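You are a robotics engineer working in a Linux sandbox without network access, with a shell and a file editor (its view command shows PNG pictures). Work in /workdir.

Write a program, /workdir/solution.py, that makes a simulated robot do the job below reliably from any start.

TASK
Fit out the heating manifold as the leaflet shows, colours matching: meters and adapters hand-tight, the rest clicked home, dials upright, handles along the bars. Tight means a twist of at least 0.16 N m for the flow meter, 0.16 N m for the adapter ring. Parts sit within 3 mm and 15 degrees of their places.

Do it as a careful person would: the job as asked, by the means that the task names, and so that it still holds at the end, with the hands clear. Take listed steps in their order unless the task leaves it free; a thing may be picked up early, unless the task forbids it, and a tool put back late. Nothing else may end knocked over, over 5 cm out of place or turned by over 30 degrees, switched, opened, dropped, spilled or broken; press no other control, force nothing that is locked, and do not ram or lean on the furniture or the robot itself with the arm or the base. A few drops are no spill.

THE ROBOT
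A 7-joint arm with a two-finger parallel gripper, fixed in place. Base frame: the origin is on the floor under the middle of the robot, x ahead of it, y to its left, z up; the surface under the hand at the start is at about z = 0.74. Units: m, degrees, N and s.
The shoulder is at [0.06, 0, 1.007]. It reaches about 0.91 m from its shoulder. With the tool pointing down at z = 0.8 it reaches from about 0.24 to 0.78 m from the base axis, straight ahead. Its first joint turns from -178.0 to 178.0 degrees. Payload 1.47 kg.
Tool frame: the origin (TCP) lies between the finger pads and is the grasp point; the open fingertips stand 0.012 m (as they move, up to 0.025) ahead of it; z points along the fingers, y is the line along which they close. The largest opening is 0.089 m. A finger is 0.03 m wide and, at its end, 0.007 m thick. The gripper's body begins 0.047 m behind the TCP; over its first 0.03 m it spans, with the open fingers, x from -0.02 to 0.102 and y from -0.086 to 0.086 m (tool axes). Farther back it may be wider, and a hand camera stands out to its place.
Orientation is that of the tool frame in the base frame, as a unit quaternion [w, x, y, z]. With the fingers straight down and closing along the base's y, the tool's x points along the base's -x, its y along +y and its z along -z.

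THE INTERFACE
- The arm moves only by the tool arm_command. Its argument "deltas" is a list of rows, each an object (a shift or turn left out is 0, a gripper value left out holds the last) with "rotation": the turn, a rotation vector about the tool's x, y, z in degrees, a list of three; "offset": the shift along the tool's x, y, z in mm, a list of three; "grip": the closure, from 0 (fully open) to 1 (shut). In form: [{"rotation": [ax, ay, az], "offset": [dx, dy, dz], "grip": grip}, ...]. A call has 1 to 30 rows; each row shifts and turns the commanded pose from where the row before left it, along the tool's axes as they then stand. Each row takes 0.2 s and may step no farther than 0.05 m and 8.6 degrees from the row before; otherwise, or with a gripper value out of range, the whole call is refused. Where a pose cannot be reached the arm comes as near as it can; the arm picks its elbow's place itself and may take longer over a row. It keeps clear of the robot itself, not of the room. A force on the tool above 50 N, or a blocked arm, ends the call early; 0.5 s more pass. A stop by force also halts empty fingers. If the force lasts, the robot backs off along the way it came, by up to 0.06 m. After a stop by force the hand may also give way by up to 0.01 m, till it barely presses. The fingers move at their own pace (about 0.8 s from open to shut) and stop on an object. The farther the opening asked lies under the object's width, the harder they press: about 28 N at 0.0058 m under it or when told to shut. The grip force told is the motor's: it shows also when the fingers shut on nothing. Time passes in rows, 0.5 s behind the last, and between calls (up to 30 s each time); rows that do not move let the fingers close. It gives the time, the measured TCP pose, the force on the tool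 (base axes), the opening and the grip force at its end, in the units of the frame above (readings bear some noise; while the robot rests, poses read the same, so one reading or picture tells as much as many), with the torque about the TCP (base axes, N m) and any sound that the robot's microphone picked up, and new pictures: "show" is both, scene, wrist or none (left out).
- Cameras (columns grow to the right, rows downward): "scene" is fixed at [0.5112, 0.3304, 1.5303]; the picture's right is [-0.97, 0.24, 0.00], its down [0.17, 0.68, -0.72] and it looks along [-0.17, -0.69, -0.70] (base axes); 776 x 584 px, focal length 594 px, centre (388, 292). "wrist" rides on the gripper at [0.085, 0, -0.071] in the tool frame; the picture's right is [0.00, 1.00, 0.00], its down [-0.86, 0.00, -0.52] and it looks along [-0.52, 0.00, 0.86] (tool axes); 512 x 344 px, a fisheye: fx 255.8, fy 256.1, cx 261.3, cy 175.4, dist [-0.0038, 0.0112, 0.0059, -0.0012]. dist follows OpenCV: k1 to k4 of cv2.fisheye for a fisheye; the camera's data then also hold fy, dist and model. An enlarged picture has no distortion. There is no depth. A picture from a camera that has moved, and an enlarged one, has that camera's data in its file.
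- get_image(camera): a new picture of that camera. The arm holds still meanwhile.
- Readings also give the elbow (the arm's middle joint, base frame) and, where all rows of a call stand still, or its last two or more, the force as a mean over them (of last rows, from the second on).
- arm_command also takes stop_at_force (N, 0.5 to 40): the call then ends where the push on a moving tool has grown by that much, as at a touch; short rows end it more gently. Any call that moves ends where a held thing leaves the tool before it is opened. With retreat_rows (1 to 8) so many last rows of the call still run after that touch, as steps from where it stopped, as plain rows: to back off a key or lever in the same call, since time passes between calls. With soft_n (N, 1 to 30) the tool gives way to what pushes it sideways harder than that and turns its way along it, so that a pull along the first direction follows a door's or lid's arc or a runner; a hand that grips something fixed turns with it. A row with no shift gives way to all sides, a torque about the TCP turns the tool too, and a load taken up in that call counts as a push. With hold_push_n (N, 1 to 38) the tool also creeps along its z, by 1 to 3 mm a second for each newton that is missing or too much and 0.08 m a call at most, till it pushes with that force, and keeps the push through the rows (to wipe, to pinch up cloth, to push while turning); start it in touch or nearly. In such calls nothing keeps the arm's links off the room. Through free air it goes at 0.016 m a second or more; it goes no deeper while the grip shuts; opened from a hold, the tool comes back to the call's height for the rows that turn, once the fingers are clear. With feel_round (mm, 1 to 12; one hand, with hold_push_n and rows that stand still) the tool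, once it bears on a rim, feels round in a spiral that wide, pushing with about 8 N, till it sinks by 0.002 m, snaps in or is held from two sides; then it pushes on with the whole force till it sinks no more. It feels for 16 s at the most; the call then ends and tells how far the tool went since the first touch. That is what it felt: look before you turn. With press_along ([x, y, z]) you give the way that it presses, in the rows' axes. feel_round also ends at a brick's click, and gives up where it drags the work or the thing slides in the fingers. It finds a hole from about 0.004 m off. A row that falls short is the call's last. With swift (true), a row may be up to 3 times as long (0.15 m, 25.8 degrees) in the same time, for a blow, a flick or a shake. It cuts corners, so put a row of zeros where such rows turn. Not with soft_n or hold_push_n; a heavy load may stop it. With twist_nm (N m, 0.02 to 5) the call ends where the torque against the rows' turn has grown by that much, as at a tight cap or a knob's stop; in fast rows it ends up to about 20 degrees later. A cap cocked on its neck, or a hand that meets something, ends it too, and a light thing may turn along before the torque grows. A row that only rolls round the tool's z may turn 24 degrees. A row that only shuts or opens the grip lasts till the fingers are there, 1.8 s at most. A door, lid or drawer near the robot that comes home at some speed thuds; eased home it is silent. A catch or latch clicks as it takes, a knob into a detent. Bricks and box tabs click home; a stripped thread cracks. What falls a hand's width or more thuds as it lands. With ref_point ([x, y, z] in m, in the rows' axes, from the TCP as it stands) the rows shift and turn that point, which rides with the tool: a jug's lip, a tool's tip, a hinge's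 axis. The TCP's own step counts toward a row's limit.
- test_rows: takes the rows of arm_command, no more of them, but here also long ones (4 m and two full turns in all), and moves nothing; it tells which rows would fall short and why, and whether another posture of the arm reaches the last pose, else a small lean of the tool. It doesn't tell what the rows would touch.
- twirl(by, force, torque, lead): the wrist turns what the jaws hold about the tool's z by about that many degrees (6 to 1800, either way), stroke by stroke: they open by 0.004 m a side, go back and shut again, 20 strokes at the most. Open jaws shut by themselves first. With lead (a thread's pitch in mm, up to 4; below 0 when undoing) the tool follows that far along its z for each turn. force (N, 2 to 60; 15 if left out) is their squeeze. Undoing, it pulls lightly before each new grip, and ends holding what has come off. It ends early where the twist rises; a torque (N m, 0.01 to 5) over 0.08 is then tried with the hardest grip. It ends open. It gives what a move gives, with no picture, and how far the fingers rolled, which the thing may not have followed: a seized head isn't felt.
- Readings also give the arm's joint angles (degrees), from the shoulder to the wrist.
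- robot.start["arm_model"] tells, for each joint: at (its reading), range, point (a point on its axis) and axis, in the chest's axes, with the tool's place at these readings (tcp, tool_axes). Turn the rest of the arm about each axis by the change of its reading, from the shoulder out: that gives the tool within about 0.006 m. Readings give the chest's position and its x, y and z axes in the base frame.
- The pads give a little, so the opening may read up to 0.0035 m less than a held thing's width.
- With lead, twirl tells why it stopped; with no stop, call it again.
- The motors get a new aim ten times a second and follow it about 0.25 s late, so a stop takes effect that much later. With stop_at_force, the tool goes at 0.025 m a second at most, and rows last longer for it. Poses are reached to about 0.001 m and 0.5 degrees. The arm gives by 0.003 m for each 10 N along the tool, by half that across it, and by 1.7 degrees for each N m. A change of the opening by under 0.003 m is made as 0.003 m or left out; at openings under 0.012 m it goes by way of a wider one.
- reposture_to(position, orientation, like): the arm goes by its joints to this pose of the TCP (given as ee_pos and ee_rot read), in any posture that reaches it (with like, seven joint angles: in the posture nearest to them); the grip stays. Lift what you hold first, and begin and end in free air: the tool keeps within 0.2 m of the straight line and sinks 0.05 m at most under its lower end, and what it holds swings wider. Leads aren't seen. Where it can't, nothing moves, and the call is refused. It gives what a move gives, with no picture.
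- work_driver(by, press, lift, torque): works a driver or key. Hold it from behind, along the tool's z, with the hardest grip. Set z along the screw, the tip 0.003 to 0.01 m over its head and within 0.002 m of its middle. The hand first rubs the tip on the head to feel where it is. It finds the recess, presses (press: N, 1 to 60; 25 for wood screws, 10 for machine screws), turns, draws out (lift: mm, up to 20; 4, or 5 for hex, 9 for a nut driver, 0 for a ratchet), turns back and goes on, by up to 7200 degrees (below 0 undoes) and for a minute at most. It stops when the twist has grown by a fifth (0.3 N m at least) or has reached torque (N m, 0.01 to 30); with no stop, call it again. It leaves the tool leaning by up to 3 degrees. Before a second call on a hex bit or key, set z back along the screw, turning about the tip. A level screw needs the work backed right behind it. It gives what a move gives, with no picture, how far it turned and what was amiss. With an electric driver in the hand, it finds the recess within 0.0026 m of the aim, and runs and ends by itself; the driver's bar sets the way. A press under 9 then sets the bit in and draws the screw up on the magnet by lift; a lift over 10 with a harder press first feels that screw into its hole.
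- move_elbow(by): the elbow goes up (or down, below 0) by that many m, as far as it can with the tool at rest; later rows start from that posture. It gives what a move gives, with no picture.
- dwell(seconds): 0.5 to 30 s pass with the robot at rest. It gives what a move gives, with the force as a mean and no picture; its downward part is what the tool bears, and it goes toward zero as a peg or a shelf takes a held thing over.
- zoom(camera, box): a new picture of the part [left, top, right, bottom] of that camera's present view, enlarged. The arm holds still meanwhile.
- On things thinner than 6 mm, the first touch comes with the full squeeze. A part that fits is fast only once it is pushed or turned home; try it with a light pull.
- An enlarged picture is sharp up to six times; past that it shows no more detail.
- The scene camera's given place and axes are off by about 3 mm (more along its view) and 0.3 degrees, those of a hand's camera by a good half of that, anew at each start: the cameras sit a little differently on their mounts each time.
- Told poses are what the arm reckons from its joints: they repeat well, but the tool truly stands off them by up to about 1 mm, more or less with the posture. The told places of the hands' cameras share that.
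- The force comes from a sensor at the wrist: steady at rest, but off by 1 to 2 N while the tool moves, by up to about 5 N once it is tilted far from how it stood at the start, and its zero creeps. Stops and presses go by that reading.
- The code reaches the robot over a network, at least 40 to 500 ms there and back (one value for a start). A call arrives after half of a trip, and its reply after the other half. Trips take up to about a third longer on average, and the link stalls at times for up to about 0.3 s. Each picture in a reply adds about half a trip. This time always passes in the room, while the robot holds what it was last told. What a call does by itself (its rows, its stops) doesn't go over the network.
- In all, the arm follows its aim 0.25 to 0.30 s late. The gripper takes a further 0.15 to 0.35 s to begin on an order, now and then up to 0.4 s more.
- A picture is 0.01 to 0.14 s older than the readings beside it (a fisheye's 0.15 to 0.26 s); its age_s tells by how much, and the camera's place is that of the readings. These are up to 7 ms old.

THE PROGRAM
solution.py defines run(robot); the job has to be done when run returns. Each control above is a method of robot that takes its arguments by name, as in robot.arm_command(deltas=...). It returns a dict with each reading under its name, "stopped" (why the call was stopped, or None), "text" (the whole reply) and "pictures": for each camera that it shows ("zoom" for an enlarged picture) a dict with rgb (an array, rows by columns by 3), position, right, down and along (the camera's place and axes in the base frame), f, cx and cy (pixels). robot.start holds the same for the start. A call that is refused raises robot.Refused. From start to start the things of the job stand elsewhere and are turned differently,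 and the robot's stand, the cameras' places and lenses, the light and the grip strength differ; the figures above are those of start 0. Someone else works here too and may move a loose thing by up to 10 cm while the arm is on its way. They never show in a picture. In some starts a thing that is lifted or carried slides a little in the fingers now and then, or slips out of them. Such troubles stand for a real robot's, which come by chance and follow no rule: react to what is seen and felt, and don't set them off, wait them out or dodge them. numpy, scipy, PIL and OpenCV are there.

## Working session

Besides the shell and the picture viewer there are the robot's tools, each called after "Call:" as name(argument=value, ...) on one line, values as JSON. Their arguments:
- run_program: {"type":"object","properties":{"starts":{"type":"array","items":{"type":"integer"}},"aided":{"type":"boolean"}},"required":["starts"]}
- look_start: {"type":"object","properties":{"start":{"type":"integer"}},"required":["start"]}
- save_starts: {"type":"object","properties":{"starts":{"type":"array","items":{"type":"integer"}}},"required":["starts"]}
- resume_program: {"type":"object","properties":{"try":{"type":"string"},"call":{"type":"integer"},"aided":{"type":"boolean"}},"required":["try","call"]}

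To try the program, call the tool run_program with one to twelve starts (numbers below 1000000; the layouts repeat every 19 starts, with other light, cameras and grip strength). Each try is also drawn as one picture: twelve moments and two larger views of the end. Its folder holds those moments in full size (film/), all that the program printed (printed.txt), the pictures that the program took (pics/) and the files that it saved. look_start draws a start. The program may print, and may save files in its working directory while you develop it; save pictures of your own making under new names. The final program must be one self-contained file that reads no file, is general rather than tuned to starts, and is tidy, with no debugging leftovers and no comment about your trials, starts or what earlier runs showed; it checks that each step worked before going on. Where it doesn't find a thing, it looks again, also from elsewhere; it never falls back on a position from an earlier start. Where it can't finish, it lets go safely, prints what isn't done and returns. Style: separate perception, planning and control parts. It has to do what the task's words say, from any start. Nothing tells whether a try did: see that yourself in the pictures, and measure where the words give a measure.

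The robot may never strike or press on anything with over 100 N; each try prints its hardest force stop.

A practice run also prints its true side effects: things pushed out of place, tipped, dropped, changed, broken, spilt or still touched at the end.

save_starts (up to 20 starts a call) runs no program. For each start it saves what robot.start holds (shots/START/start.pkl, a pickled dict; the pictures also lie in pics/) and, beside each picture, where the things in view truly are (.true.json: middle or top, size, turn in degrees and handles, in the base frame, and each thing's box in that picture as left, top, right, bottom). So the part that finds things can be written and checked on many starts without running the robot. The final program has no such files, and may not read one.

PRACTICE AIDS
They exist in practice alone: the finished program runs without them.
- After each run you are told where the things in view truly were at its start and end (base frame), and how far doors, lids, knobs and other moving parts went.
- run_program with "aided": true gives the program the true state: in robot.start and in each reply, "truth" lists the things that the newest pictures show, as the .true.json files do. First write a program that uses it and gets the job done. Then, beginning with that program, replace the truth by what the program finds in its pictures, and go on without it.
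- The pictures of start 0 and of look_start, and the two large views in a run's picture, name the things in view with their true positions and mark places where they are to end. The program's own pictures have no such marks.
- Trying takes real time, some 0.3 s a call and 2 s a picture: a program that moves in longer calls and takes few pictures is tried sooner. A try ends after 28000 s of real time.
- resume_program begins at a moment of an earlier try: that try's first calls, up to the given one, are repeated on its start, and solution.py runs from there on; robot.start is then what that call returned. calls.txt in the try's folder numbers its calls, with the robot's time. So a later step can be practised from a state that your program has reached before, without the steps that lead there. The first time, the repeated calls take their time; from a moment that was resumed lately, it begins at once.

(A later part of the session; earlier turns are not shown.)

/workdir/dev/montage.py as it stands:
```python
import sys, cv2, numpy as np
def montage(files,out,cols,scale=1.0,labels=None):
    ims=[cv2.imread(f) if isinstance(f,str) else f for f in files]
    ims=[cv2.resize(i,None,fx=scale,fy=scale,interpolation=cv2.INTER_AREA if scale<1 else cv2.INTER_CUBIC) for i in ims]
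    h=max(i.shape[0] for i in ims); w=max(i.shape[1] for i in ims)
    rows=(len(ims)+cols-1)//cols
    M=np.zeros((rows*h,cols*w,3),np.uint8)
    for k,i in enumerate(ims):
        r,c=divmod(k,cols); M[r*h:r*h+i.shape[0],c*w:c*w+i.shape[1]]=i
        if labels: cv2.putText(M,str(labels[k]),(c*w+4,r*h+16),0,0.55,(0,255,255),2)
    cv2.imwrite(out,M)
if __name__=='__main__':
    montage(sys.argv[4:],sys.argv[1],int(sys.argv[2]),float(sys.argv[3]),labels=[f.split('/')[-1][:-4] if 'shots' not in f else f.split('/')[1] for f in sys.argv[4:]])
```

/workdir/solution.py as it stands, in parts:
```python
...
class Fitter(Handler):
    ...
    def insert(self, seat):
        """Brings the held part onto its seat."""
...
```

View /workdir/view/m.png

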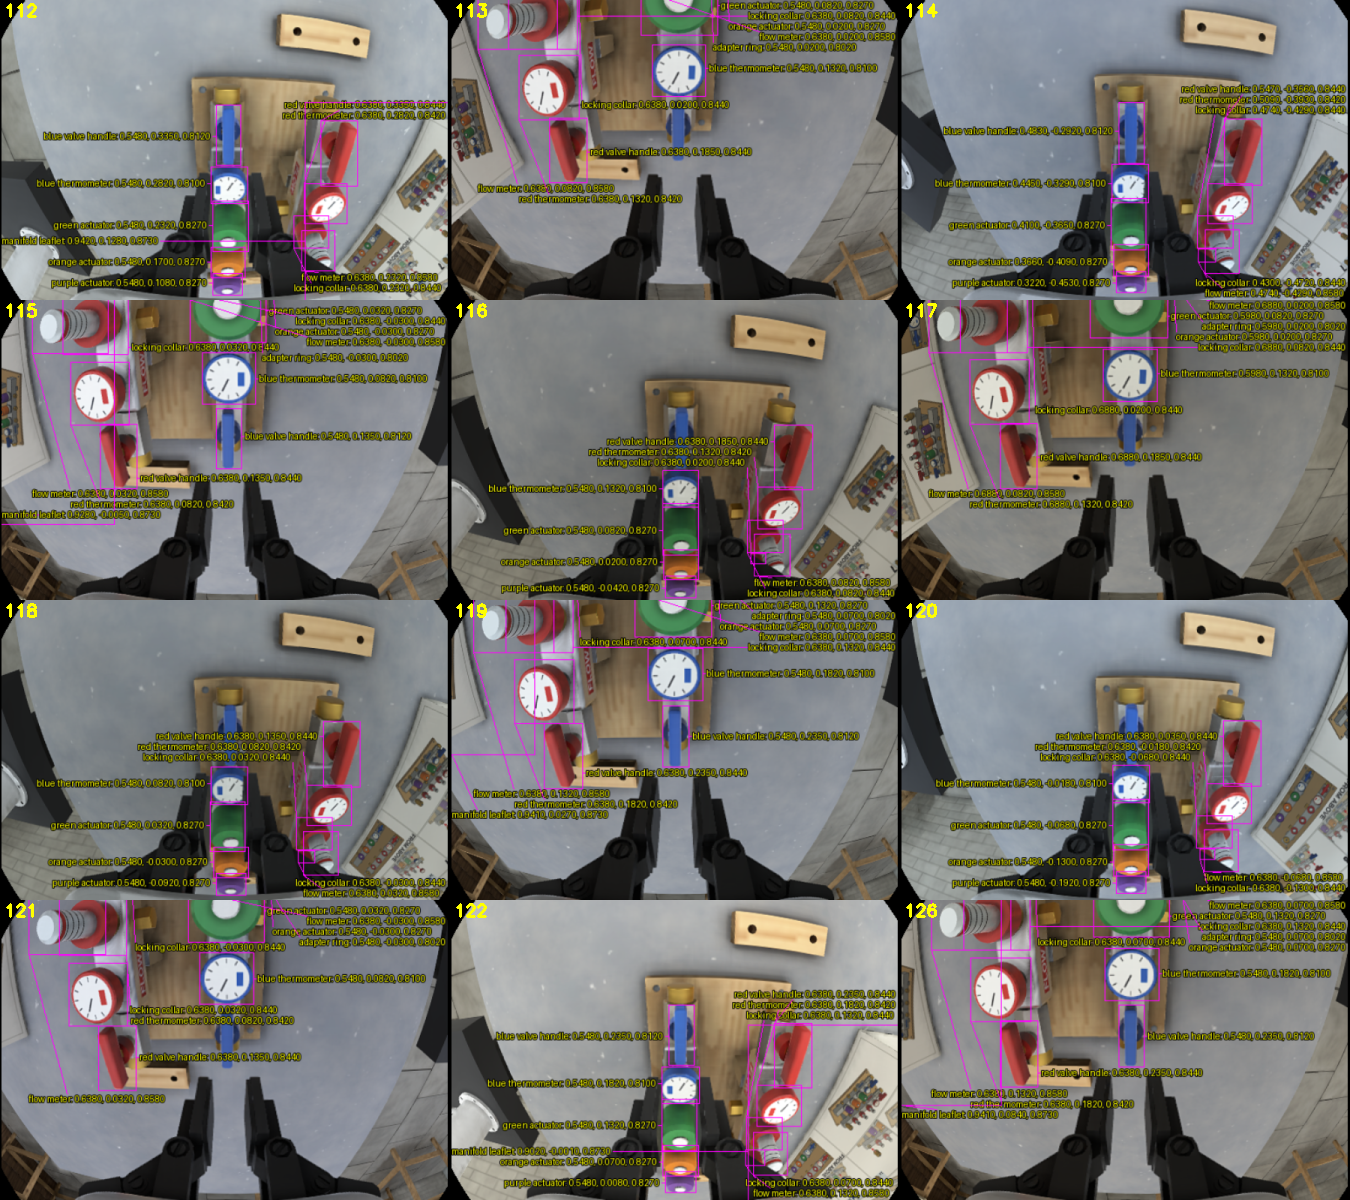

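View /workdir/view/m2.png

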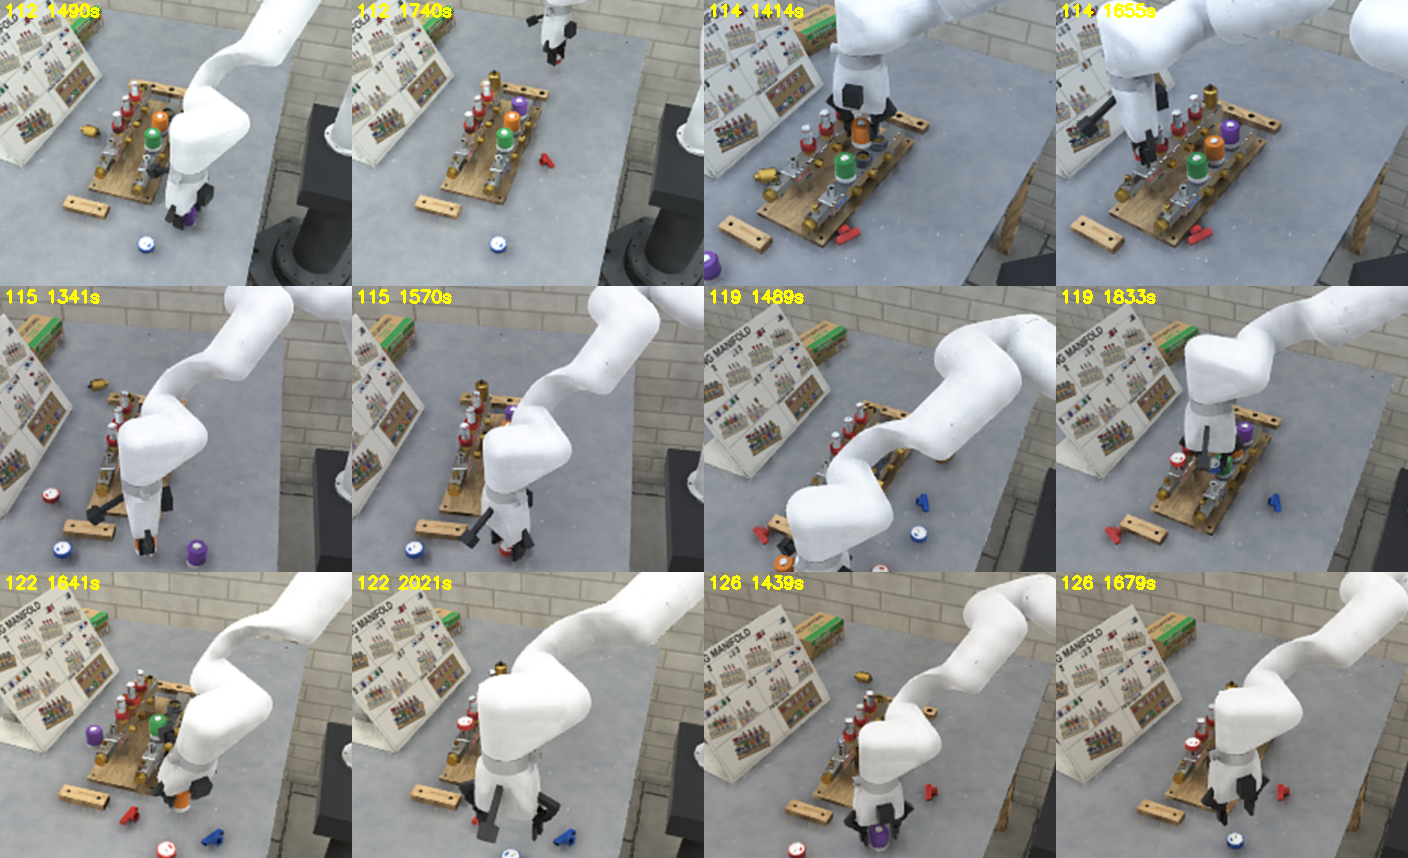

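Call:
run_program(starts=[123,124,125,127,128,129,130,131,132,133,134,135])

```text
start 123: the program ran to its end; ended at 1858 s after 921 calls; force stops 0; side effects: none; picture: runs/027_start123/film.png
truly, at the start (base frame, m): flow meter middle [0.49, -0.297, 0.752], turned -160.0 degrees; locking collar middle [0.456, 0.059, 0.748], turned 103.0 degrees; adapter ring middle [0.548, -0.426, 0.749], turned -100.0 degrees; green actuator middle [0.477, 0.279, 0.765], turned -5.0 degrees; flow meter middle [0.351, -0.093, 0.752], turned -3.0 degrees; locking collar middle [0.792, -0.042, 0.748], turned -3.0 degrees; adapter ring middle [0.612, -0.36, 0.749], turned 63.0 degrees; orange actuator middle [0.81, 0.327, 0.765], turned -92.0 degrees; flow meter middle [0.581, -0.208, 0.752], turned 13.0 degrees; locking collar middle [0.706, -0.084, 0.748], turned -143.0 degrees; adapter ring middle [0.746, -0.459, 0.749], turned 168.0 degrees; purple actuator middle [0.531, 0.392, 0.765], turned -89.0 degrees; air vent middle [0.43, -0.113, 0.756], turned 90.0 degrees; red thermometer middle [0.599, 0.453, 0.756], turned -87.0 degrees; red valve handle middle [0.696, 0.137, 0.749], turned 130.0 degrees; blue thermometer middle [0.79, 0.237, 0.756], turned -166.0 degrees
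truly, at the end (base frame, m): adapter ring middle [0.548, -0.03, 0.802], turned 123.0 degrees; green actuator middle [0.548, 0.032, 0.827], turned -14.0 degrees; adapter ring middle [0.548, 0.032, 0.802], turned -78.0 degrees; orange actuator middle [0.548, -0.03, 0.827], turned -172.0 degrees; flow meter middle [0.638, 0.032, 0.858], turned -42.0 degrees; locking collar middle [0.638, 0.032, 0.844], turned -117.0 degrees; adapter ring middle [0.548, -0.092, 0.802], turned -142.0 degrees; purple actuator middle [0.548, -0.092, 0.827], turned -134.0 degrees; red thermometer middle [0.638, 0.082, 0.842], turned -89.0 degrees; red valve handle middle [0.638, 0.135, 0.844], turned 90.0 degrees; blue thermometer middle [0.548, 0.082, 0.81], turned -91.0 degrees; blue valve handle middle [0.548, 0.135, 0.812], turned 90.0 degrees; manifold leaflet middle [0.938, -0.024, 0.873], turned -90.0 degrees
air vent on the flow bar at 124 mm: the air vent does not lie between the fingers as expected; trying again
All parts are fitted.

start 124: the program ran to its end; ended at 1994 s after 958 calls; force stops 0; side effects: none; picture: runs/027_start124/film.png
truly, at the start (base frame, m): flow meter middle [0.622, -0.384, 0.752], turned 100.0 degrees; locking collar middle [0.77, -0.186, 0.748], turned -148.0 degrees; adapter ring middle [0.363, -0.228, 0.749], turned -39.0 degrees; green actuator middle [0.449, -0.014, 0.765], turned 142.0 degrees; flow meter middle [0.672, -0.31, 0.752], turned -124.0 degrees; locking collar middle [0.534, -0.496, 0.748], turned 98.0 degrees; adapter ring middle [0.386, -0.515, 0.749], turned 24.0 degrees; orange actuator middle [0.784, 0.222, 0.765], turned -61.0 degrees; flow meter middle [0.753, -0.462, 0.752], turned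 -29.0 degrees; locking collar middle [0.703, -0.188, 0.748], turned 108.0 degrees; adapter ring middle [0.774, -0.27, 0.749], turned 13.0 degrees; purple actuator middle [0.52, 0.204, 0.765], turned 165.0 degrees; air vent middle [0.481, -0.244, 0.756], turned 43.0 degrees; red thermometer middle [0.596, 0.31, 0.756], turned -169.0 degrees; red valve handle middle [0.695, -0.061, 0.749], turned 70.0 degrees; blue thermometer middle [0.754, 0.059, 0.756], turned 75.0 degrees
truly, at the end (base frame, m): locking collar middle [0.638, -0.13, 0.844], turned -178.0 degrees; green actuator middle [0.548, -0.068, 0.827], turned 103.0 degrees; flow meter middle [0.638, -0.068, 0.858], turned -43.0 degrees; orange actuator middle [0.548, -0.13, 0.827], turned -101.0 degrees; locking collar middle [0.638, -0.068, 0.844], turned 62.0 degrees; purple actuator middle [0.548, -0.192, 0.827], turned 96.0 degrees; red thermometer middle [0.638, -0.018, 0.842], turned -90.0 degrees; red valve handle middle [0.638, 0.035, 0.844], turned -90.0 degrees; blue thermometer middle [0.548, -0.018, 0.81], turned -89.0 degrees; blue valve handle middle [0.548, 0.035, 0.812], turned 90.0 degrees; manifold leaflet middle [0.943, -0.13, 0.873], turned -96.0 degrees
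All parts are fitted.

start 125: the program ran to its end; ended at 1903 s after 939 calls; force stops 0; side effects: none; picture: runs/027_start125/film.png
truly, at the start (base frame, m): flow meter middle [0.741, -0.048, 0.752], turned 75.0 degrees; locking collar middle [0.766, -0.206, 0.748], turned -76.0 degrees; adapter ring middle [0.667, -0.525, 0.749], turned -129.0 degrees; green actuator middle [0.448, 0.338, 0.765], turned -166.0 degrees; flow meter middle [0.445, -0.057, 0.752], turned -148.0 degrees; locking collar middle [0.704, -0.122, 0.748], turned -95.0 degrees; adapter ring middle [0.668, -0.363, 0.749], turned -70.0 degrees; orange actuator middle [0.763, 0.184, 0.765], turned -87.0 degrees; flow meter middle [0.35, -0.176, 0.752], turned 121.0 degrees; locking collar middle [0.512, -0.372, 0.748], turned 154.0 degrees; adapter ring middle [0.475, -0.453, 0.749], turned -69.0 degrees; purple actuator middle [0.739, 0.068, 0.765], turned 34.0 degrees; air vent middle [0.393, -0.394, 0.756], turned 147.0 degrees; red thermometer middle [0.683, 0.346, 0.756], turned -31.0 degrees; red valve handle middle [0.603, 0.308, 0.749], turned 53.0 degrees; blue thermometer middle [0.781, 0.38, 0.756], turned -83.0 degrees
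truly, at the end (base frame, m): flow meter middle [0.638, 0.032, 0.858], turned -110.0 degrees; locking collar middle [0.638, -0.03, 0.844], turned 30.0 degrees; green actuator middle [0.548, 0.032, 0.827], turned 139.0 degrees; locking collar middle [0.638, 0.032, 0.844], turned -96.0 degrees; orange actuator middle [0.548, -0.03, 0.827], turned -167.0 degrees; purple actuator middle [0.548, -0.092, 0.827], turned -21.0 degrees; red thermometer middle [0.638, 0.082, 0.842], turned -90.0 degrees; red valve handle middle [0.638, 0.135, 0.844], turned 90.0 degrees; blue thermometer middle [0.548, 0.082, 0.81], turned -90.0 degrees; blue valve handle middle [0.548, 0.135, 0.812], turned 90.0 degrees; manifold leaflet middle [0.903, 0.054, 0.873], turned -91.0 degrees
locking collar on the flow bar at -62 mm: the locking collar does not lie between the fingers as expected; trying again
All parts are fitted.

start 127: the program ran to its end; ended at 1812 s after 926 calls; force stops 0; side effects: none; picture: runs/027_start127/film.png
truly, at the start (base frame, m): flow meter middle [0.71, -0.395, 0.752], turned -133.0 degrees; locking collar middle [0.431, -0.26, 0.748], turned 64.0 degrees; adapter ring middle [0.662, -0.465, 0.749], turned 81.0 degrees; green actuator middle [0.407, 0.253, 0.765], turned 4.0 degrees; flow meter middle [0.741, 0.011, 0.752], turned -136.0 degrees; locking collar middle [0.724, -0.202, 0.748], turned 125.0 degrees; adapter ring middle [0.596, -0.347, 0.749], turned -47.0 degrees; orange actuator middle [0.584, 0.429, 0.765], turned -95.0 degrees; flow meter middle [0.512, -0.377, 0.752], turned 118.0 degrees; locking collar middle [0.369, -0.405, 0.748], turned 116.0 degrees; adapter ring middle [0.596, -0.421, 0.749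], turned 62.0 degrees; purple actuator middle [0.53, 0.288, 0.765], turned 43.0 degrees; air vent middle [0.549, -0.513, 0.756], turned -142.0 degrees; red thermometer middle [0.349, -0.017, 0.756], turned 111.0 degrees; red valve handle middle [0.787, 0.151, 0.749], turned 146.0 degrees; blue thermometer middle [0.692, 0.21, 0.756], turned -62.0 degrees
truly, at the end (base frame, m): flow meter middle [0.638, -0.142, 0.858], turned 120.0 degrees; locking collar middle [0.638, -0.08, 0.844], turned 117.0 degrees; adapter ring middle [0.548, -0.08, 0.802], turned 38.0 degrees; green actuator middle [0.548, -0.018, 0.827], turned -61.0 degrees; flow meter middle [0.638, -0.018, 0.858], turned -38.0 degrees; locking collar middle [0.638, -0.018, 0.844], turned 92.0 degrees; adapter ring middle [0.548, -0.018, 0.802], turned -163.0 degrees; orange actuator middle [0.548, -0.08, 0.827], turned -100.0 degrees; flow meter middle [0.638, -0.08, 0.858], turned 117.0 degrees; locking collar middle [0.638, -0.142, 0.844], turned 117.0 degrees; adapter ring middle [0.548, -0.142, 0.802], turned 180.0 degrees; purple actuator middle [0.548, -0.142, 0.827], turned 13.0 degrees; air vent middle [0.638, -0.204, 0.854], turned -144.0 degrees; red thermometer middle [0.638, 0.032, 0.842], turned -91.0 degrees; red valve handle middle [0.638, 0.085, 0.844], turned -90.0 degrees; blue thermometer middle [0.548, 0.032, 0.81], turned -90.0 degrees
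All parts are fitted.

start 128: the program ran to its end; ended at 2049 s after 992 calls; force stops 0; side effects: none; picture: runs/027_start128/film.png
truly, at the start (base frame, m): flow meter middle [0.435, 0.091, 0.752], turned 107.0 degrees; locking collar middle [0.35, -0.253, 0.748], turned 120.0 degrees; adapter ring middle [0.449, -0.304, 0.749], turned 52.0 degrees; green actuator middle [0.757, 0.177, 0.765], turned 97.0 degrees; flow meter middle [0.831, -0.265, 0.752], turned -94.0 degrees; locking collar middle [0.41, -0.094, 0.748], turned -92.0 degrees; adapter ring middle [0.553, -0.381, 0.749], turned -86.0 degrees; orange actuator middle [0.539, 0.296, 0.765], turned 167.0 degrees; flow meter middle [0.496, -0.151, 0.752], turned -148.0 degrees; locking collar middle [0.634, -0.465, 0.748], turned 79.0 degrees; adapter ring middle [0.372, -0.178, 0.749], turned 49.0 degrees; purple actuator middle [0.5, 0.198, 0.765], turned 52.0 degrees; air vent middle [0.761, -0.034, 0.756], turned 29.0 degrees; red thermometer middle [0.627, 0.49, 0.756], turned -13.0 degrees; red valve handle middle [0.367, 0.144, 0.749], turned -101.0 degrees; blue thermometer middle [0.774, 0.066, 0.756], turned 164.0 degrees
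truly, at the end (base frame, m): flow meter middle [0.638, 0.032, 0.858], turned -120.0 degrees; locking collar middle [0.638, 0.032, 0.844], turned 122.0 degrees; adapter ring middle [0.548, -0.03, 0.802], turned -87.0 degrees; green actuator middle [0.548, 0.032, 0.827], turned 32.0 degrees; flow meter middle [0.638, -0.092, 0.858], turned -18.0 degrees; locking collar middle [0.638, -0.092, 0.844], turned -88.0 degrees; adapter ring middle [0.548, -0.092, 0.802], turned -36.0 degrees; orange actuator middle [0.548, -0.03, 0.827], turned 111.0 degrees; flow meter middle [0.638, -0.03, 0.858], turned -13.0 degrees; locking collar middle [0.638, -0.03, 0.844], turned 77.0 degrees; adapter ring middle [0.548, 0.032, 0.802], turned -102.0 degrees; purple actuator middle [0.548, -0.092, 0.827], turned 37.0 degrees; air vent middle [0.638, -0.154, 0.854], turned 41.0 degrees; red thermometer middle [0.638, 0.082, 0.842], turned -89.0 degrees; red valve handle middle [0.638, 0.135, 0.844], turned -90.0 degrees; blue thermometer middle [0.548, 0.082, 0.81], turned -90.0 degrees
All parts are fitted.

start 129: the program ran to its end; ended at 1927 s after 1018 calls; force stops 0; side effects: none; picture: runs/027_start129/film.png
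truly, at the start (base frame, m): flow meter middle [0.448, 0.055, 0.752], turned -44.0 degrees; locking collar middle [0.675, -0.42, 0.748], turned -119.0 degrees; adapter ring middle [0.392, -0.195, 0.749], turned 157.0 degrees; green actuator middle [0.38, -0.004, 0.765], turned 111.0 degrees; flow meter middle [0.756, -0.189, 0.752], turned 50.0 degrees; locking collar middle [0.736, -0.132, 0.748], turned 3.0 degrees; adapter ring middle [0.777, -0.354, 0.749], turned -51.0 degrees; orange actuator middle [0.744, 0.094, 0.765], turned 61.0 degrees; flow meter middle [0.766, -0.271, 0.752], turned 39.0 degrees; locking collar middle [0.463, -0.244, 0.748], turned 162.0 degrees; adapter ring middle [0.499, -0.413, 0.749], turned 173.0 degrees; purple actuator middle [0.509, 0.286, 0.765], turned 86.0 degrees; air vent middle [0.603, -0.431, 0.756], turned 47.0 degrees; red thermometer middle [0.734, -0.071, 0.756], turned -14.0 degrees; red valve handle middle [0.749, 0.0, 0.749], turned -5.0 degrees; blue thermometer middle [0.662, 0.272, 0.756], turned -131.0 degrees
truly, at the end (base frame, m): flow meter middle [0.638, -0.018, 0.858], turned -146.0 degrees; locking collar middle [0.638, -0.08, 0.844], turned 161.0 degrees; adapter ring middle [0.548, -0.018, 0.802], turned 0.0 degrees; green actuator middle [0.548, -0.018, 0.827], turned 166.0 degrees; adapter ring middle [0.548, -0.142, 0.802], turned -13.0 degrees; orange actuator middle [0.548, -0.08, 0.827], turned 110.0 degrees; locking collar middle [0.638, -0.018, 0.844], turned 158.0 degrees; adapter ring middle [0.548, -0.08, 0.802], turned 55.0 degrees; purple actuator middle [0.548, -0.142, 0.827], turned 20.0 degrees; red thermometer middle [0.638, 0.032, 0.842], turned -91.0 degrees; red valve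 handle middle [0.638, 0.085, 0.844], turned -90.0 degrees; blue thermometer middle [0.548, 0.032, 0.81], turned -89.0 degrees; blue valve handle middle [0.548, 0.085, 0.812], turned -91.0 degrees; manifold leaflet middle [0.916, -0.088, 0.873], turned -87.0 degrees
adapter ring on the return bar at 62 mm: stopped in row 15: the held thing left the tool; trying again
green actuator on the return bar at -62 mm: stopped in row 14: the held thing left the tool; trying again
air vent on the flow bar at 124 mm: stopped in row 15: the held thing left the tool; trying again
blue handle on the return bar at -165 mm: the blue handle has slid in the fingers; trying again
All parts are fitted.

start 130: the program ran to its end; ended at 1867 s after 959 calls; force stops 0; side effects: none; picture: runs/027_start130/film.png
truly, at the start (base frame, m): flow meter middle [0.462, -0.142, 0.752], turned 142.0 degrees; locking collar middle [0.761, -0.342, 0.748], turned -114.0 degrees; adapter ring middle [0.561, -0.504, 0.749], turned 68.0 degrees; green actuator middle [0.697, 0.124, 0.765], turned 73.0 degrees; flow meter middle [0.638, -0.314, 0.752], turned 22.0 degrees; locking collar middle [0.459, -0.012, 0.748], turned -179.0 degrees; adapter ring middle [0.375, -0.441, 0.749], turned 179.0 degrees; orange actuator middle [0.748, 0.198, 0.765], turned 178.0 degrees; flow meter middle [0.698, -0.095, 0.752], turned -4.0 degrees; locking collar middle [0.434, -0.325, 0.748], turned -17.0 degrees; adapter ring middle [0.778, -0.45, 0.749], turned -128.0 degrees; purple actuator middle [0.593, 0.361, 0.765], turned 119.0 degrees; air vent middle [0.759, -0.088, 0.756], turned 137.0 degrees; red thermometer middle [0.633, 0.465, 0.756], turned -124.0 degrees; red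 valve handle middle [0.372, 0.288, 0.749], turned 164.0 degrees; blue thermometer middle [0.402, 0.102, 0.756], turned 11.0 degrees
truly, at the end (base frame, m): flow meter middle [0.638, -0.03, 0.858], turned 91.0 degrees; locking collar middle [0.638, -0.03, 0.844], turned -71.0 degrees; adapter ring middle [0.548, -0.03, 0.802], turned -57.0 degrees; green actuator middle [0.548, 0.032, 0.827], turned 112.0 degrees; flow meter middle [0.638, -0.092, 0.858], turned 126.0 degrees; locking collar middle [0.638, 0.032, 0.844], turned -142.0 degrees; adapter ring middle [0.548, 0.032, 0.802], turned -38.0 degrees; orange actuator middle [0.548, -0.03, 0.827], turned 103.0 degrees; flow meter middle [0.638, 0.032, 0.858], turned 163.0 degrees; locking collar middle [0.638, -0.092, 0.844], turned 3.0 degrees; adapter ring middle [0.548, -0.092, 0.802], turned -83.0 degrees; purple actuator middle [0.548, -0.092, 0.827], turned 84.0 degrees; air vent middle [0.638, -0.154, 0.854], turned 126.0 degrees; red thermometer middle [0.638, 0.082, 0.842], turned -89.0 degrees; red valve handle middle [0.638, 0.135, 0.844], turned -90.0 degrees; blue thermometer middle [0.548, 0.082, 0.81], turned -89.0 degrees
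All parts are fitted.

start 131: the program ran to its end; ended at 1919 s after 1014 calls; force stops 0; side effects: none; picture: runs/027_start131/film.png
truly, at the start (base frame, m): flow meter middle [0.389, 0.102, 0.752], turned -137.0 degrees; locking collar middle [0.586, -0.129, 0.748], turned 129.0 degrees; adapter ring middle [0.489, -0.244, 0.749], turned -136.0 degrees; green actuator middle [0.57, 0.629, 0.765], turned -66.0 degrees; flow meter middle [0.487, 0.025, 0.756], turned -149.0 degrees; locking collar middle [0.383, -0.048, 0.748], turned -22.0 degrees; adapter ring middle [0.707, -0.2, 0.749], turned -179.0 degrees; orange actuator middle [0.76, 0.249, 0.765], turned 105.0 degrees; flow meter middle [0.306, -0.012, 0.752], turned 168.0 degrees; locking collar middle [0.725, 0.023, 0.748], turned -116.0 degrees; adapter ring middle [0.747, -0.112, 0.749], turned -117.0 degrees; purple actuator middle [0.587, 0.486, 0.765], turned -6.0 degrees; air vent middle [0.747, 0.186, 0.756], turned -6.0 degrees; red thermometer middle [0.488, 0.13, 0.756], turned 95.0 degrees; red valve handle middle [0.446, 0.205, 0.749], turned -47.0 degrees; blue thermometer middle [0.479, 0.491, 0.756], turned -118.0 degrees
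truly, at the end (base frame, m): flow meter middle [0.638, 0.17, 0.858], turned -162.0 degrees; locking collar middle [0.638, 0.17, 0.844], turned 144.0 degrees; adapter ring middle [0.548, 0.108, 0.802], turned 142.0 degrees; green actuator middle [0.548, 0.232, 0.827], turned -126.0 degrees; flow meter middle [0.638, 0.232, 0.858], turned 22.0 degrees; locking collar middle [0.638, 0.108, 0.844], turned 35.0 degrees; adapter ring middle [0.548, 0.17, 0.802], turned -93.0 degrees; orange actuator middle [0.548, 0.17, 0.827], turned 105.0 degrees; flow meter middle [0.638, 0.108, 0.858], turned 170.0 degrees; locking collar middle [0.638, 0.232, 0.844], turned -70.0 degrees; adapter ring middle [0.548, 0.232, 0.802], turned 41.0 degrees; purple actuator middle [0.548, 0.108, 0.827], turned 34.0 degrees; air vent middle [0.638, 0.046, 0.854], turned -61.0 degrees; red thermometer middle [0.638, 0.282, 0.842], turned -88.0 degrees; red valve handle middle [0.638, 0.335, 0.844], turned -89.0 degrees; blue thermometer middle [0.548, 0.282, 0.81], turned -91.0 degrees
blue thermometer on the return bar at -112 mm: the blue thermometer is not where it was; trying again
All parts are fitted.

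start 132: the program ran to its end; ended at 1682 s after 882 calls; force stops 0; side effects: none; picture: runs/027_start132/film.png
truly, at the start (base frame, m): flow meter middle [0.659, -0.257, 0.752], turned 174.0 degrees; locking collar middle [0.542, -0.289, 0.748], turned 41.0 degrees; adapter ring middle [0.587, -0.374, 0.749], turned -76.0 degrees; green actuator middle [0.468, 0.417, 0.765], turned -155.0 degrees; flow meter middle [0.739, 0.121, 0.752], turned -151.0 degrees; locking collar middle [0.731, -0.116, 0.748], turned -33.0 degrees; adapter ring middle [0.406, -0.121, 0.749], turned -128.0 degrees; orange actuator middle [0.443, 0.186, 0.765], turned 36.0 degrees; flow meter middle [0.747, 0.014, 0.752], turned 11.0 degrees; locking collar middle [0.687, -0.344, 0.748], turned 25.0 degrees; adapter ring middle [0.733, -0.274, 0.749], turned 26.0 degrees; purple actuator middle [0.423, 0.309, 0.765], turned 127.0 degrees; air vent middle [0.829, -0.31, 0.756], turned -9.0 degrees; red thermometer middle [0.673, 0.332, 0.756], turned -168.0 degrees; red valve handle middle [0.796, 0.399, 0.749], turned 61.0 degrees; blue thermometer middle [0.452, 0.089, 0.756], turned 60.0 degrees
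truly, at the end (base frame, m): flow meter middle [0.638, -0.042, 0.858], turned 118.0 degrees; locking collar middle [0.638, 0.02, 0.844], turned 56.0 degrees; adapter ring middle [0.548, -0.042, 0.802], turned 44.0 degrees; green actuator middle [0.548, 0.082, 0.827], turned 140.0 degrees; flow meter middle [0.638, 0.082, 0.858], turned -18.0 degrees; locking collar middle [0.638, 0.082, 0.844], turned -46.0 degrees; adapter ring middle [0.548, 0.082, 0.802], turned 49.0 degrees; orange actuator middle [0.548, 0.02, 0.827], turned 1.0 degrees; flow meter middle [0.638, 0.02, 0.858], turned 76.0 degrees; locking collar middle [0.638, -0.042, 0.844], turned 16.0 degrees; adapter ring middle [0.548, 0.02, 0.802], turned -14.0 degrees; purple actuator middle [0.548, -0.042, 0.827], turned 57.0 degrees; air vent middle [0.638, -0.104, 0.854], turned -110.0 degrees; red thermometer middle [0.638, 0.132, 0.842], turned -90.0 degrees; red valve handle middle [0.638, 0.185, 0.844], turned 89.0 degrees; blue thermometer middle [0.548, 0.132, 0.81], turned -90.0 degrees
All parts are fitted.

start 133: the program ran to its end; ended at 1794 s after 922 calls; force stops 0; side effects: none; picture: runs/027_start133/film.png
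truly, at the start (base frame, m): flow meter middle [0.196, -0.77, 0.752], turned 109.0 degrees; locking collar middle [0.281, -0.748, 0.748], turned 11.0 degrees; adapter ring middle [0.216, -0.391, 0.749], turned 58.0 degrees; green actuator middle [0.636, -0.408, 0.765], turned -110.0 degrees; flow meter middle [0.486, -0.498, 0.757], turned -14.0 degrees; locking collar middle [0.235, -0.713, 0.748], turned 142.0 degrees; adapter ring middle [0.091, -0.542, 0.749], turned -93.0 degrees; orange actuator middle [0.463, -0.036, 0.765], turned 33.0 degrees; flow meter middle [0.236, -0.529, 0.752], turned 43.0 degrees; locking collar middle [0.152, -0.425, 0.748], turned -159.0 degrees; adapter ring middle [0.048, -0.686, 0.749], turned 25.0 degrees; purple actuator middle [0.688, -0.229, 0.765], turned -58.0 degrees; air vent middle [0.567, -0.453, 0.756], turned -2.0 degrees; red thermometer middle [0.591, -0.081, 0.756], turned -60.0 degrees; red valve handle middle [0.432, -0.259, 0.749], turned -159.0 degrees; blue thermometer middle [0.738, -0.163, 0.756], turned -171.0 degrees
truly, at the end (base frame, m): locking collar middle [0.386, -0.516, 0.844], turned 30.0 degrees; adapter ring middle [0.41, -0.365, 0.802], turned 180.0 degrees; green actuator middle [0.41, -0.365, 0.827], turned -160.0 degrees; flow meter middle [0.474, -0.428, 0.858], turned 72.0 degrees; locking collar middle [0.43, -0.472, 0.844], turned 151.0 degrees; adapter ring middle [0.366, -0.409, 0.802], turned 138.0 degrees; orange actuator middle [0.366, -0.409, 0.827], turned 22.0 degrees; flow meter middle [0.43, -0.472, 0.858], turned -147.0 degrees; locking collar middle [0.474, -0.428, 0.844], turned -155.0 degrees; adapter ring middle [0.323, -0.452, 0.802], turned 139.0 degrees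; purple actuator middle [0.323, -0.452, 0.827], turned -108.0 degrees; air vent middle [0.342, -0.56, 0.854], turned 25.0 degrees; red thermometer middle [0.509, -0.393, 0.842], turned -135.0 degrees; red valve handle middle [0.547, -0.356, 0.844], turned -135.0 degrees; blue thermometer middle [0.446, -0.33, 0.81], turned -135.0 degrees; blue valve handle middle [0.483, -0.292, 0.812], turned -135.0 degrees
All parts are fitted.

start 134: the program ran to its end; ended at 1887 s after 932 calls; force stops 0; side effects: none; picture: runs/027_start134/film.png
truly, at the start (base frame, m): flow meter middle [0.444, -0.11, 0.752], turned 94.0 degrees; locking collar middle [0.743, -0.343, 0.748], turned 62.0 degrees; adapter ring middle [0.592, -0.508, 0.749], turned -122.0 degrees; green actuator middle [0.456, 0.036, 0.765], turned -58.0 degrees; flow meter middle [0.479, -0.502, 0.752], turned -177.0 degrees; locking collar middle [0.79, -0.409, 0.748], turned -137.0 degrees; adapter ring middle [0.735, -0.124, 0.749], turned -157.0 degrees; orange actuator middle [0.523, 0.274, 0.765], turned 25.0 degrees; flow meter middle [0.485, -0.224, 0.752], turned -156.0 degrees; locking collar middle [0.357, -0.361, 0.748], turned 161.0 degrees; adapter ring middle [0.355, -0.155, 0.749], turned -179.0 degrees; purple actuator middle [0.417, 0.268, 0.765], turned -90.0 degrees; air vent middle [0.765, -0.301, 0.756], turned -60.0 degrees; red thermometer middle [0.762, 0.151, 0.756], turned 133.0 degrees; red valve handle middle [0.458, 0.438, 0.749], turned 119.0 degrees; blue thermometer middle [0.692, 0.299, 0.756], turned 125.0 degrees
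truly, at the end (base frame, m): flow meter middle [0.638, 0.032, 0.858], turned 17.0 degrees; locking collar middle [0.638, 0.032, 0.844], turned 122.0 degrees; adapter ring middle [0.548, -0.092, 0.802], turned -95.0 degrees; green actuator middle [0.548, 0.032, 0.827], turned -43.0 degrees; flow meter middle [0.638, -0.092, 0.858], turned -50.0 degrees; locking collar middle [0.638, -0.03, 0.844], turned -113.0 degrees; orange actuator middle [0.548, -0.03, 0.827], turned -42.0 degrees; flow meter middle [0.638, -0.03, 0.858], turned 14.0 degrees; adapter ring middle [0.548, -0.03, 0.802], turned 73.0 degrees; red thermometer middle [0.638, 0.082, 0.842], turned -89.0 degrees; red valve handle middle [0.638, 0.135, 0.844], turned 90.0 degrees; blue thermometer middle [0.548, 0.082, 0.81], turned -90.0 degrees; blue valve handle middle [0.548, 0.135, 0.812], turned -90.0 degrees; manifold leaflet middle [0.928, -0.005, 0.873], turned -96.0 degrees
All parts are fitted.

start 135: the program ran to its end; ended at 2018 s after 966 calls; force stops 0; side effects: none; picture: runs/027_start135/film.png
truly, at the start (base frame, m): flow meter middle [0.492, -0.197, 0.752], turned -159.0 degrees; locking collar middle [0.684, -0.264, 0.748], turned 126.0 degrees; adapter ring middle [0.759, -0.083, 0.749], turned -166.0 degrees; green actuator middle [0.576, 0.427, 0.765], turned -95.0 degrees; flow meter middle [0.387, -0.275, 0.752], turned 28.0 degrees; locking collar middle [0.771, -0.149, 0.748], turned 155.0 degrees; adapter ring middle [0.772, -0.248, 0.749], turned 177.0 degrees; orange actuator middle [0.38, 0.197, 0.765], turned -139.0 degrees; flow meter middle [0.592, -0.162, 0.752], turned -127.0 degrees; locking collar middle [0.407, -0.08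, 0.748], turned -13.0 degrees; adapter ring middle [0.535, -0.403, 0.749], turned -46.0 degrees; purple actuator middle [0.564, 0.318, 0.765], turned 117.0 degrees; air vent middle [0.713, -0.001, 0.756], turned 37.0 degrees; red thermometer middle [0.444, 0.055, 0.756], turned 78.0 degrees; red valve handle middle [0.731, 0.15, 0.749], turned 69.0 degrees; blue thermometer middle [0.496, 0.321, 0.756], turned 69.0 degrees
truly, at the end (base frame, m): flow meter middle [0.638, 0.02, 0.858], turned 127.0 degrees; locking collar middle [0.638, -0.042, 0.844], turned -172.0 degrees; adapter ring middle [0.548, 0.082, 0.802], turned -43.0 degrees; green actuator middle [0.548, 0.082, 0.827], turned -135.0 degrees; flow meter middle [0.638, -0.042, 0.858], turned 160.0 degrees; locking collar middle [0.638, 0.082, 0.844], turned 170.0 degrees; adapter ring middle [0.548, 0.02, 0.802], turned 105.0 degrees; orange actuator middle [0.548, 0.02, 0.827], turned 151.0 degrees; flow meter middle [0.638, 0.082, 0.858], turned 126.0 degrees; locking collar middle [0.638, 0.02, 0.844], turned 59.0 degrees; adapter ring middle [0.548, -0.042, 0.802], turned 32.0 degrees; purple actuator middle [0.548, -0.042, 0.827], turned 52.0 degrees; air vent middle [0.638, -0.104, 0.854], turned 25.0 degrees; red thermometer middle [0.638, 0.132, 0.842], turned -91.0 degrees; red valve handle middle [0.638, 0.185, 0.844], turned -90.0 degrees; blue thermometer middle [0.548, 0.132, 0.81], turned -89.0 degrees
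locking collar on the flow bar at -62 mm: the locking collar does not lie between the fingers as expected; trying again
All parts are fitted.
```

```bash
cd /workdir; python3 - <<'EOF'
import cv2,glob,sys
sys.path.insert(0,'dev')
from montage import montage
ds=sorted(glob.glob('runs/027_start*'))
ims=[cv2.imread(d+'/film.png')[600:,660:1260] for d in ds]
montage(ims,'view/m.png',3,0.7,labels=[d[-3:] for d in ds])
ims=[];lab=[]
for s in (123,124,125,129,133,134):
    for f in sorted(glob.glob(f'runs/027_start{s}/film/*.png'))[-3:]:
        im=cv2.imread(f); ims.append(im[40:300,160:480]); lab.append(f'{s} '+f.split('_')[-1][:-4])
montage(ims,'view/m2.png',6,0.8,labels=lab)
EOF
md5sum solution.py runs/026_start112/solution.py runs/027_start135/solution.py; wc -l solution.py
grep -nE "open\(|pickle|truth|imwrite|np\.(load|save)|sleep|TODO|debug" solution.py; python3 -m pyflakes solution.py 2>&1 | head -3
echo "--- events in the 24 tries"
for d in runs/02[67]_start*; do a=$(grep -cE "left the tool|slipped out" $d/printed.txt); b=$(grep -c "does not lie between" $d/printed.txt); c=$(grep -c "has slid" $d/printed.txt); e=$(grep -c "not where it was" $d/printed.txt); echo "${d##*start} $a $b $c $e"; done | awk '{a+=$2;A+=$2>0;b+=$3;B+=$3>0;c+=$4;e+=$5} END{print "slips",a,"in",A,"tries; bad grasps",b,"in",B,"; slid",c,"; not where it was",e}'
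```

```text
bc42e64ac59c370119bef2a544c70d63  solution.py
bc42e64ac59c370119bef2a544c70d63  runs/026_start112/solution.py
bc42e64ac59c370119bef2a544c70d63  runs/027_start135/solution.py
2453 solution.py
python3.13: No module named pyflakes
--- events in the 24 tries
slips 16 in 7 tries; bad grasps 6 in 6 ; slid 2 ; not where it was 2
```

View /workdir/view/m.png

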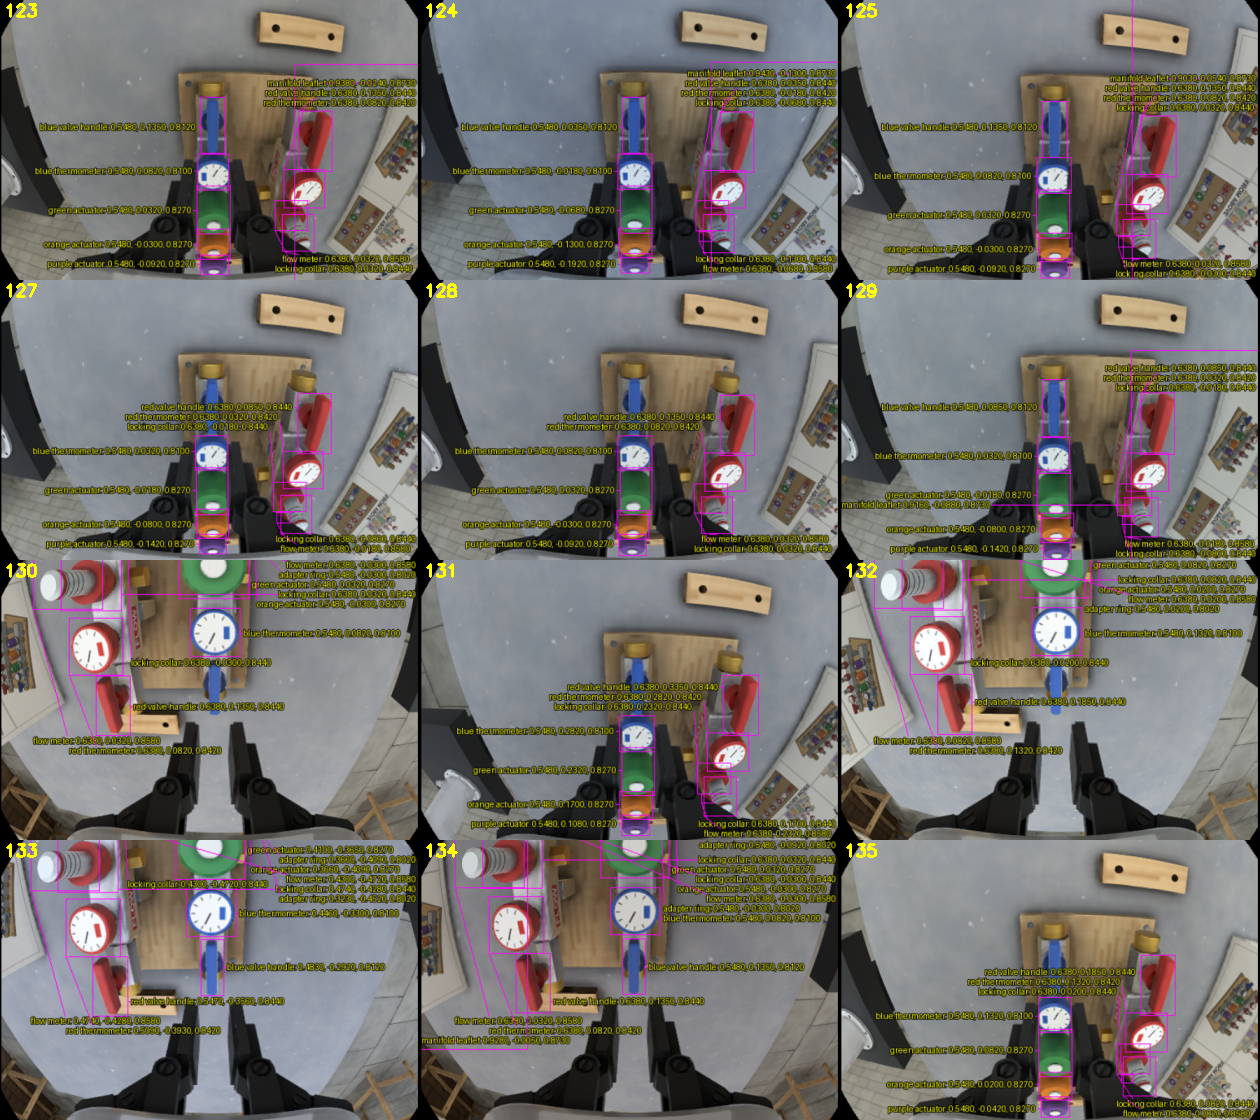

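View /workdir/view/m2.png

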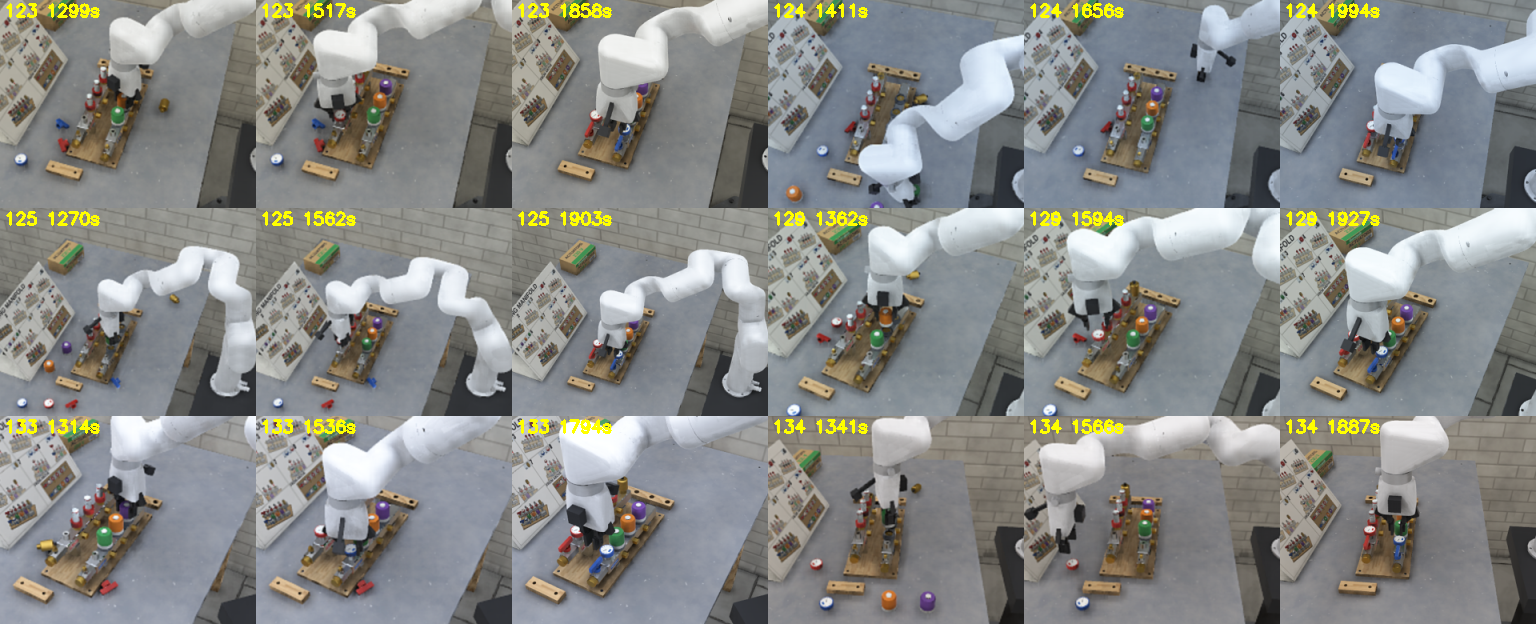

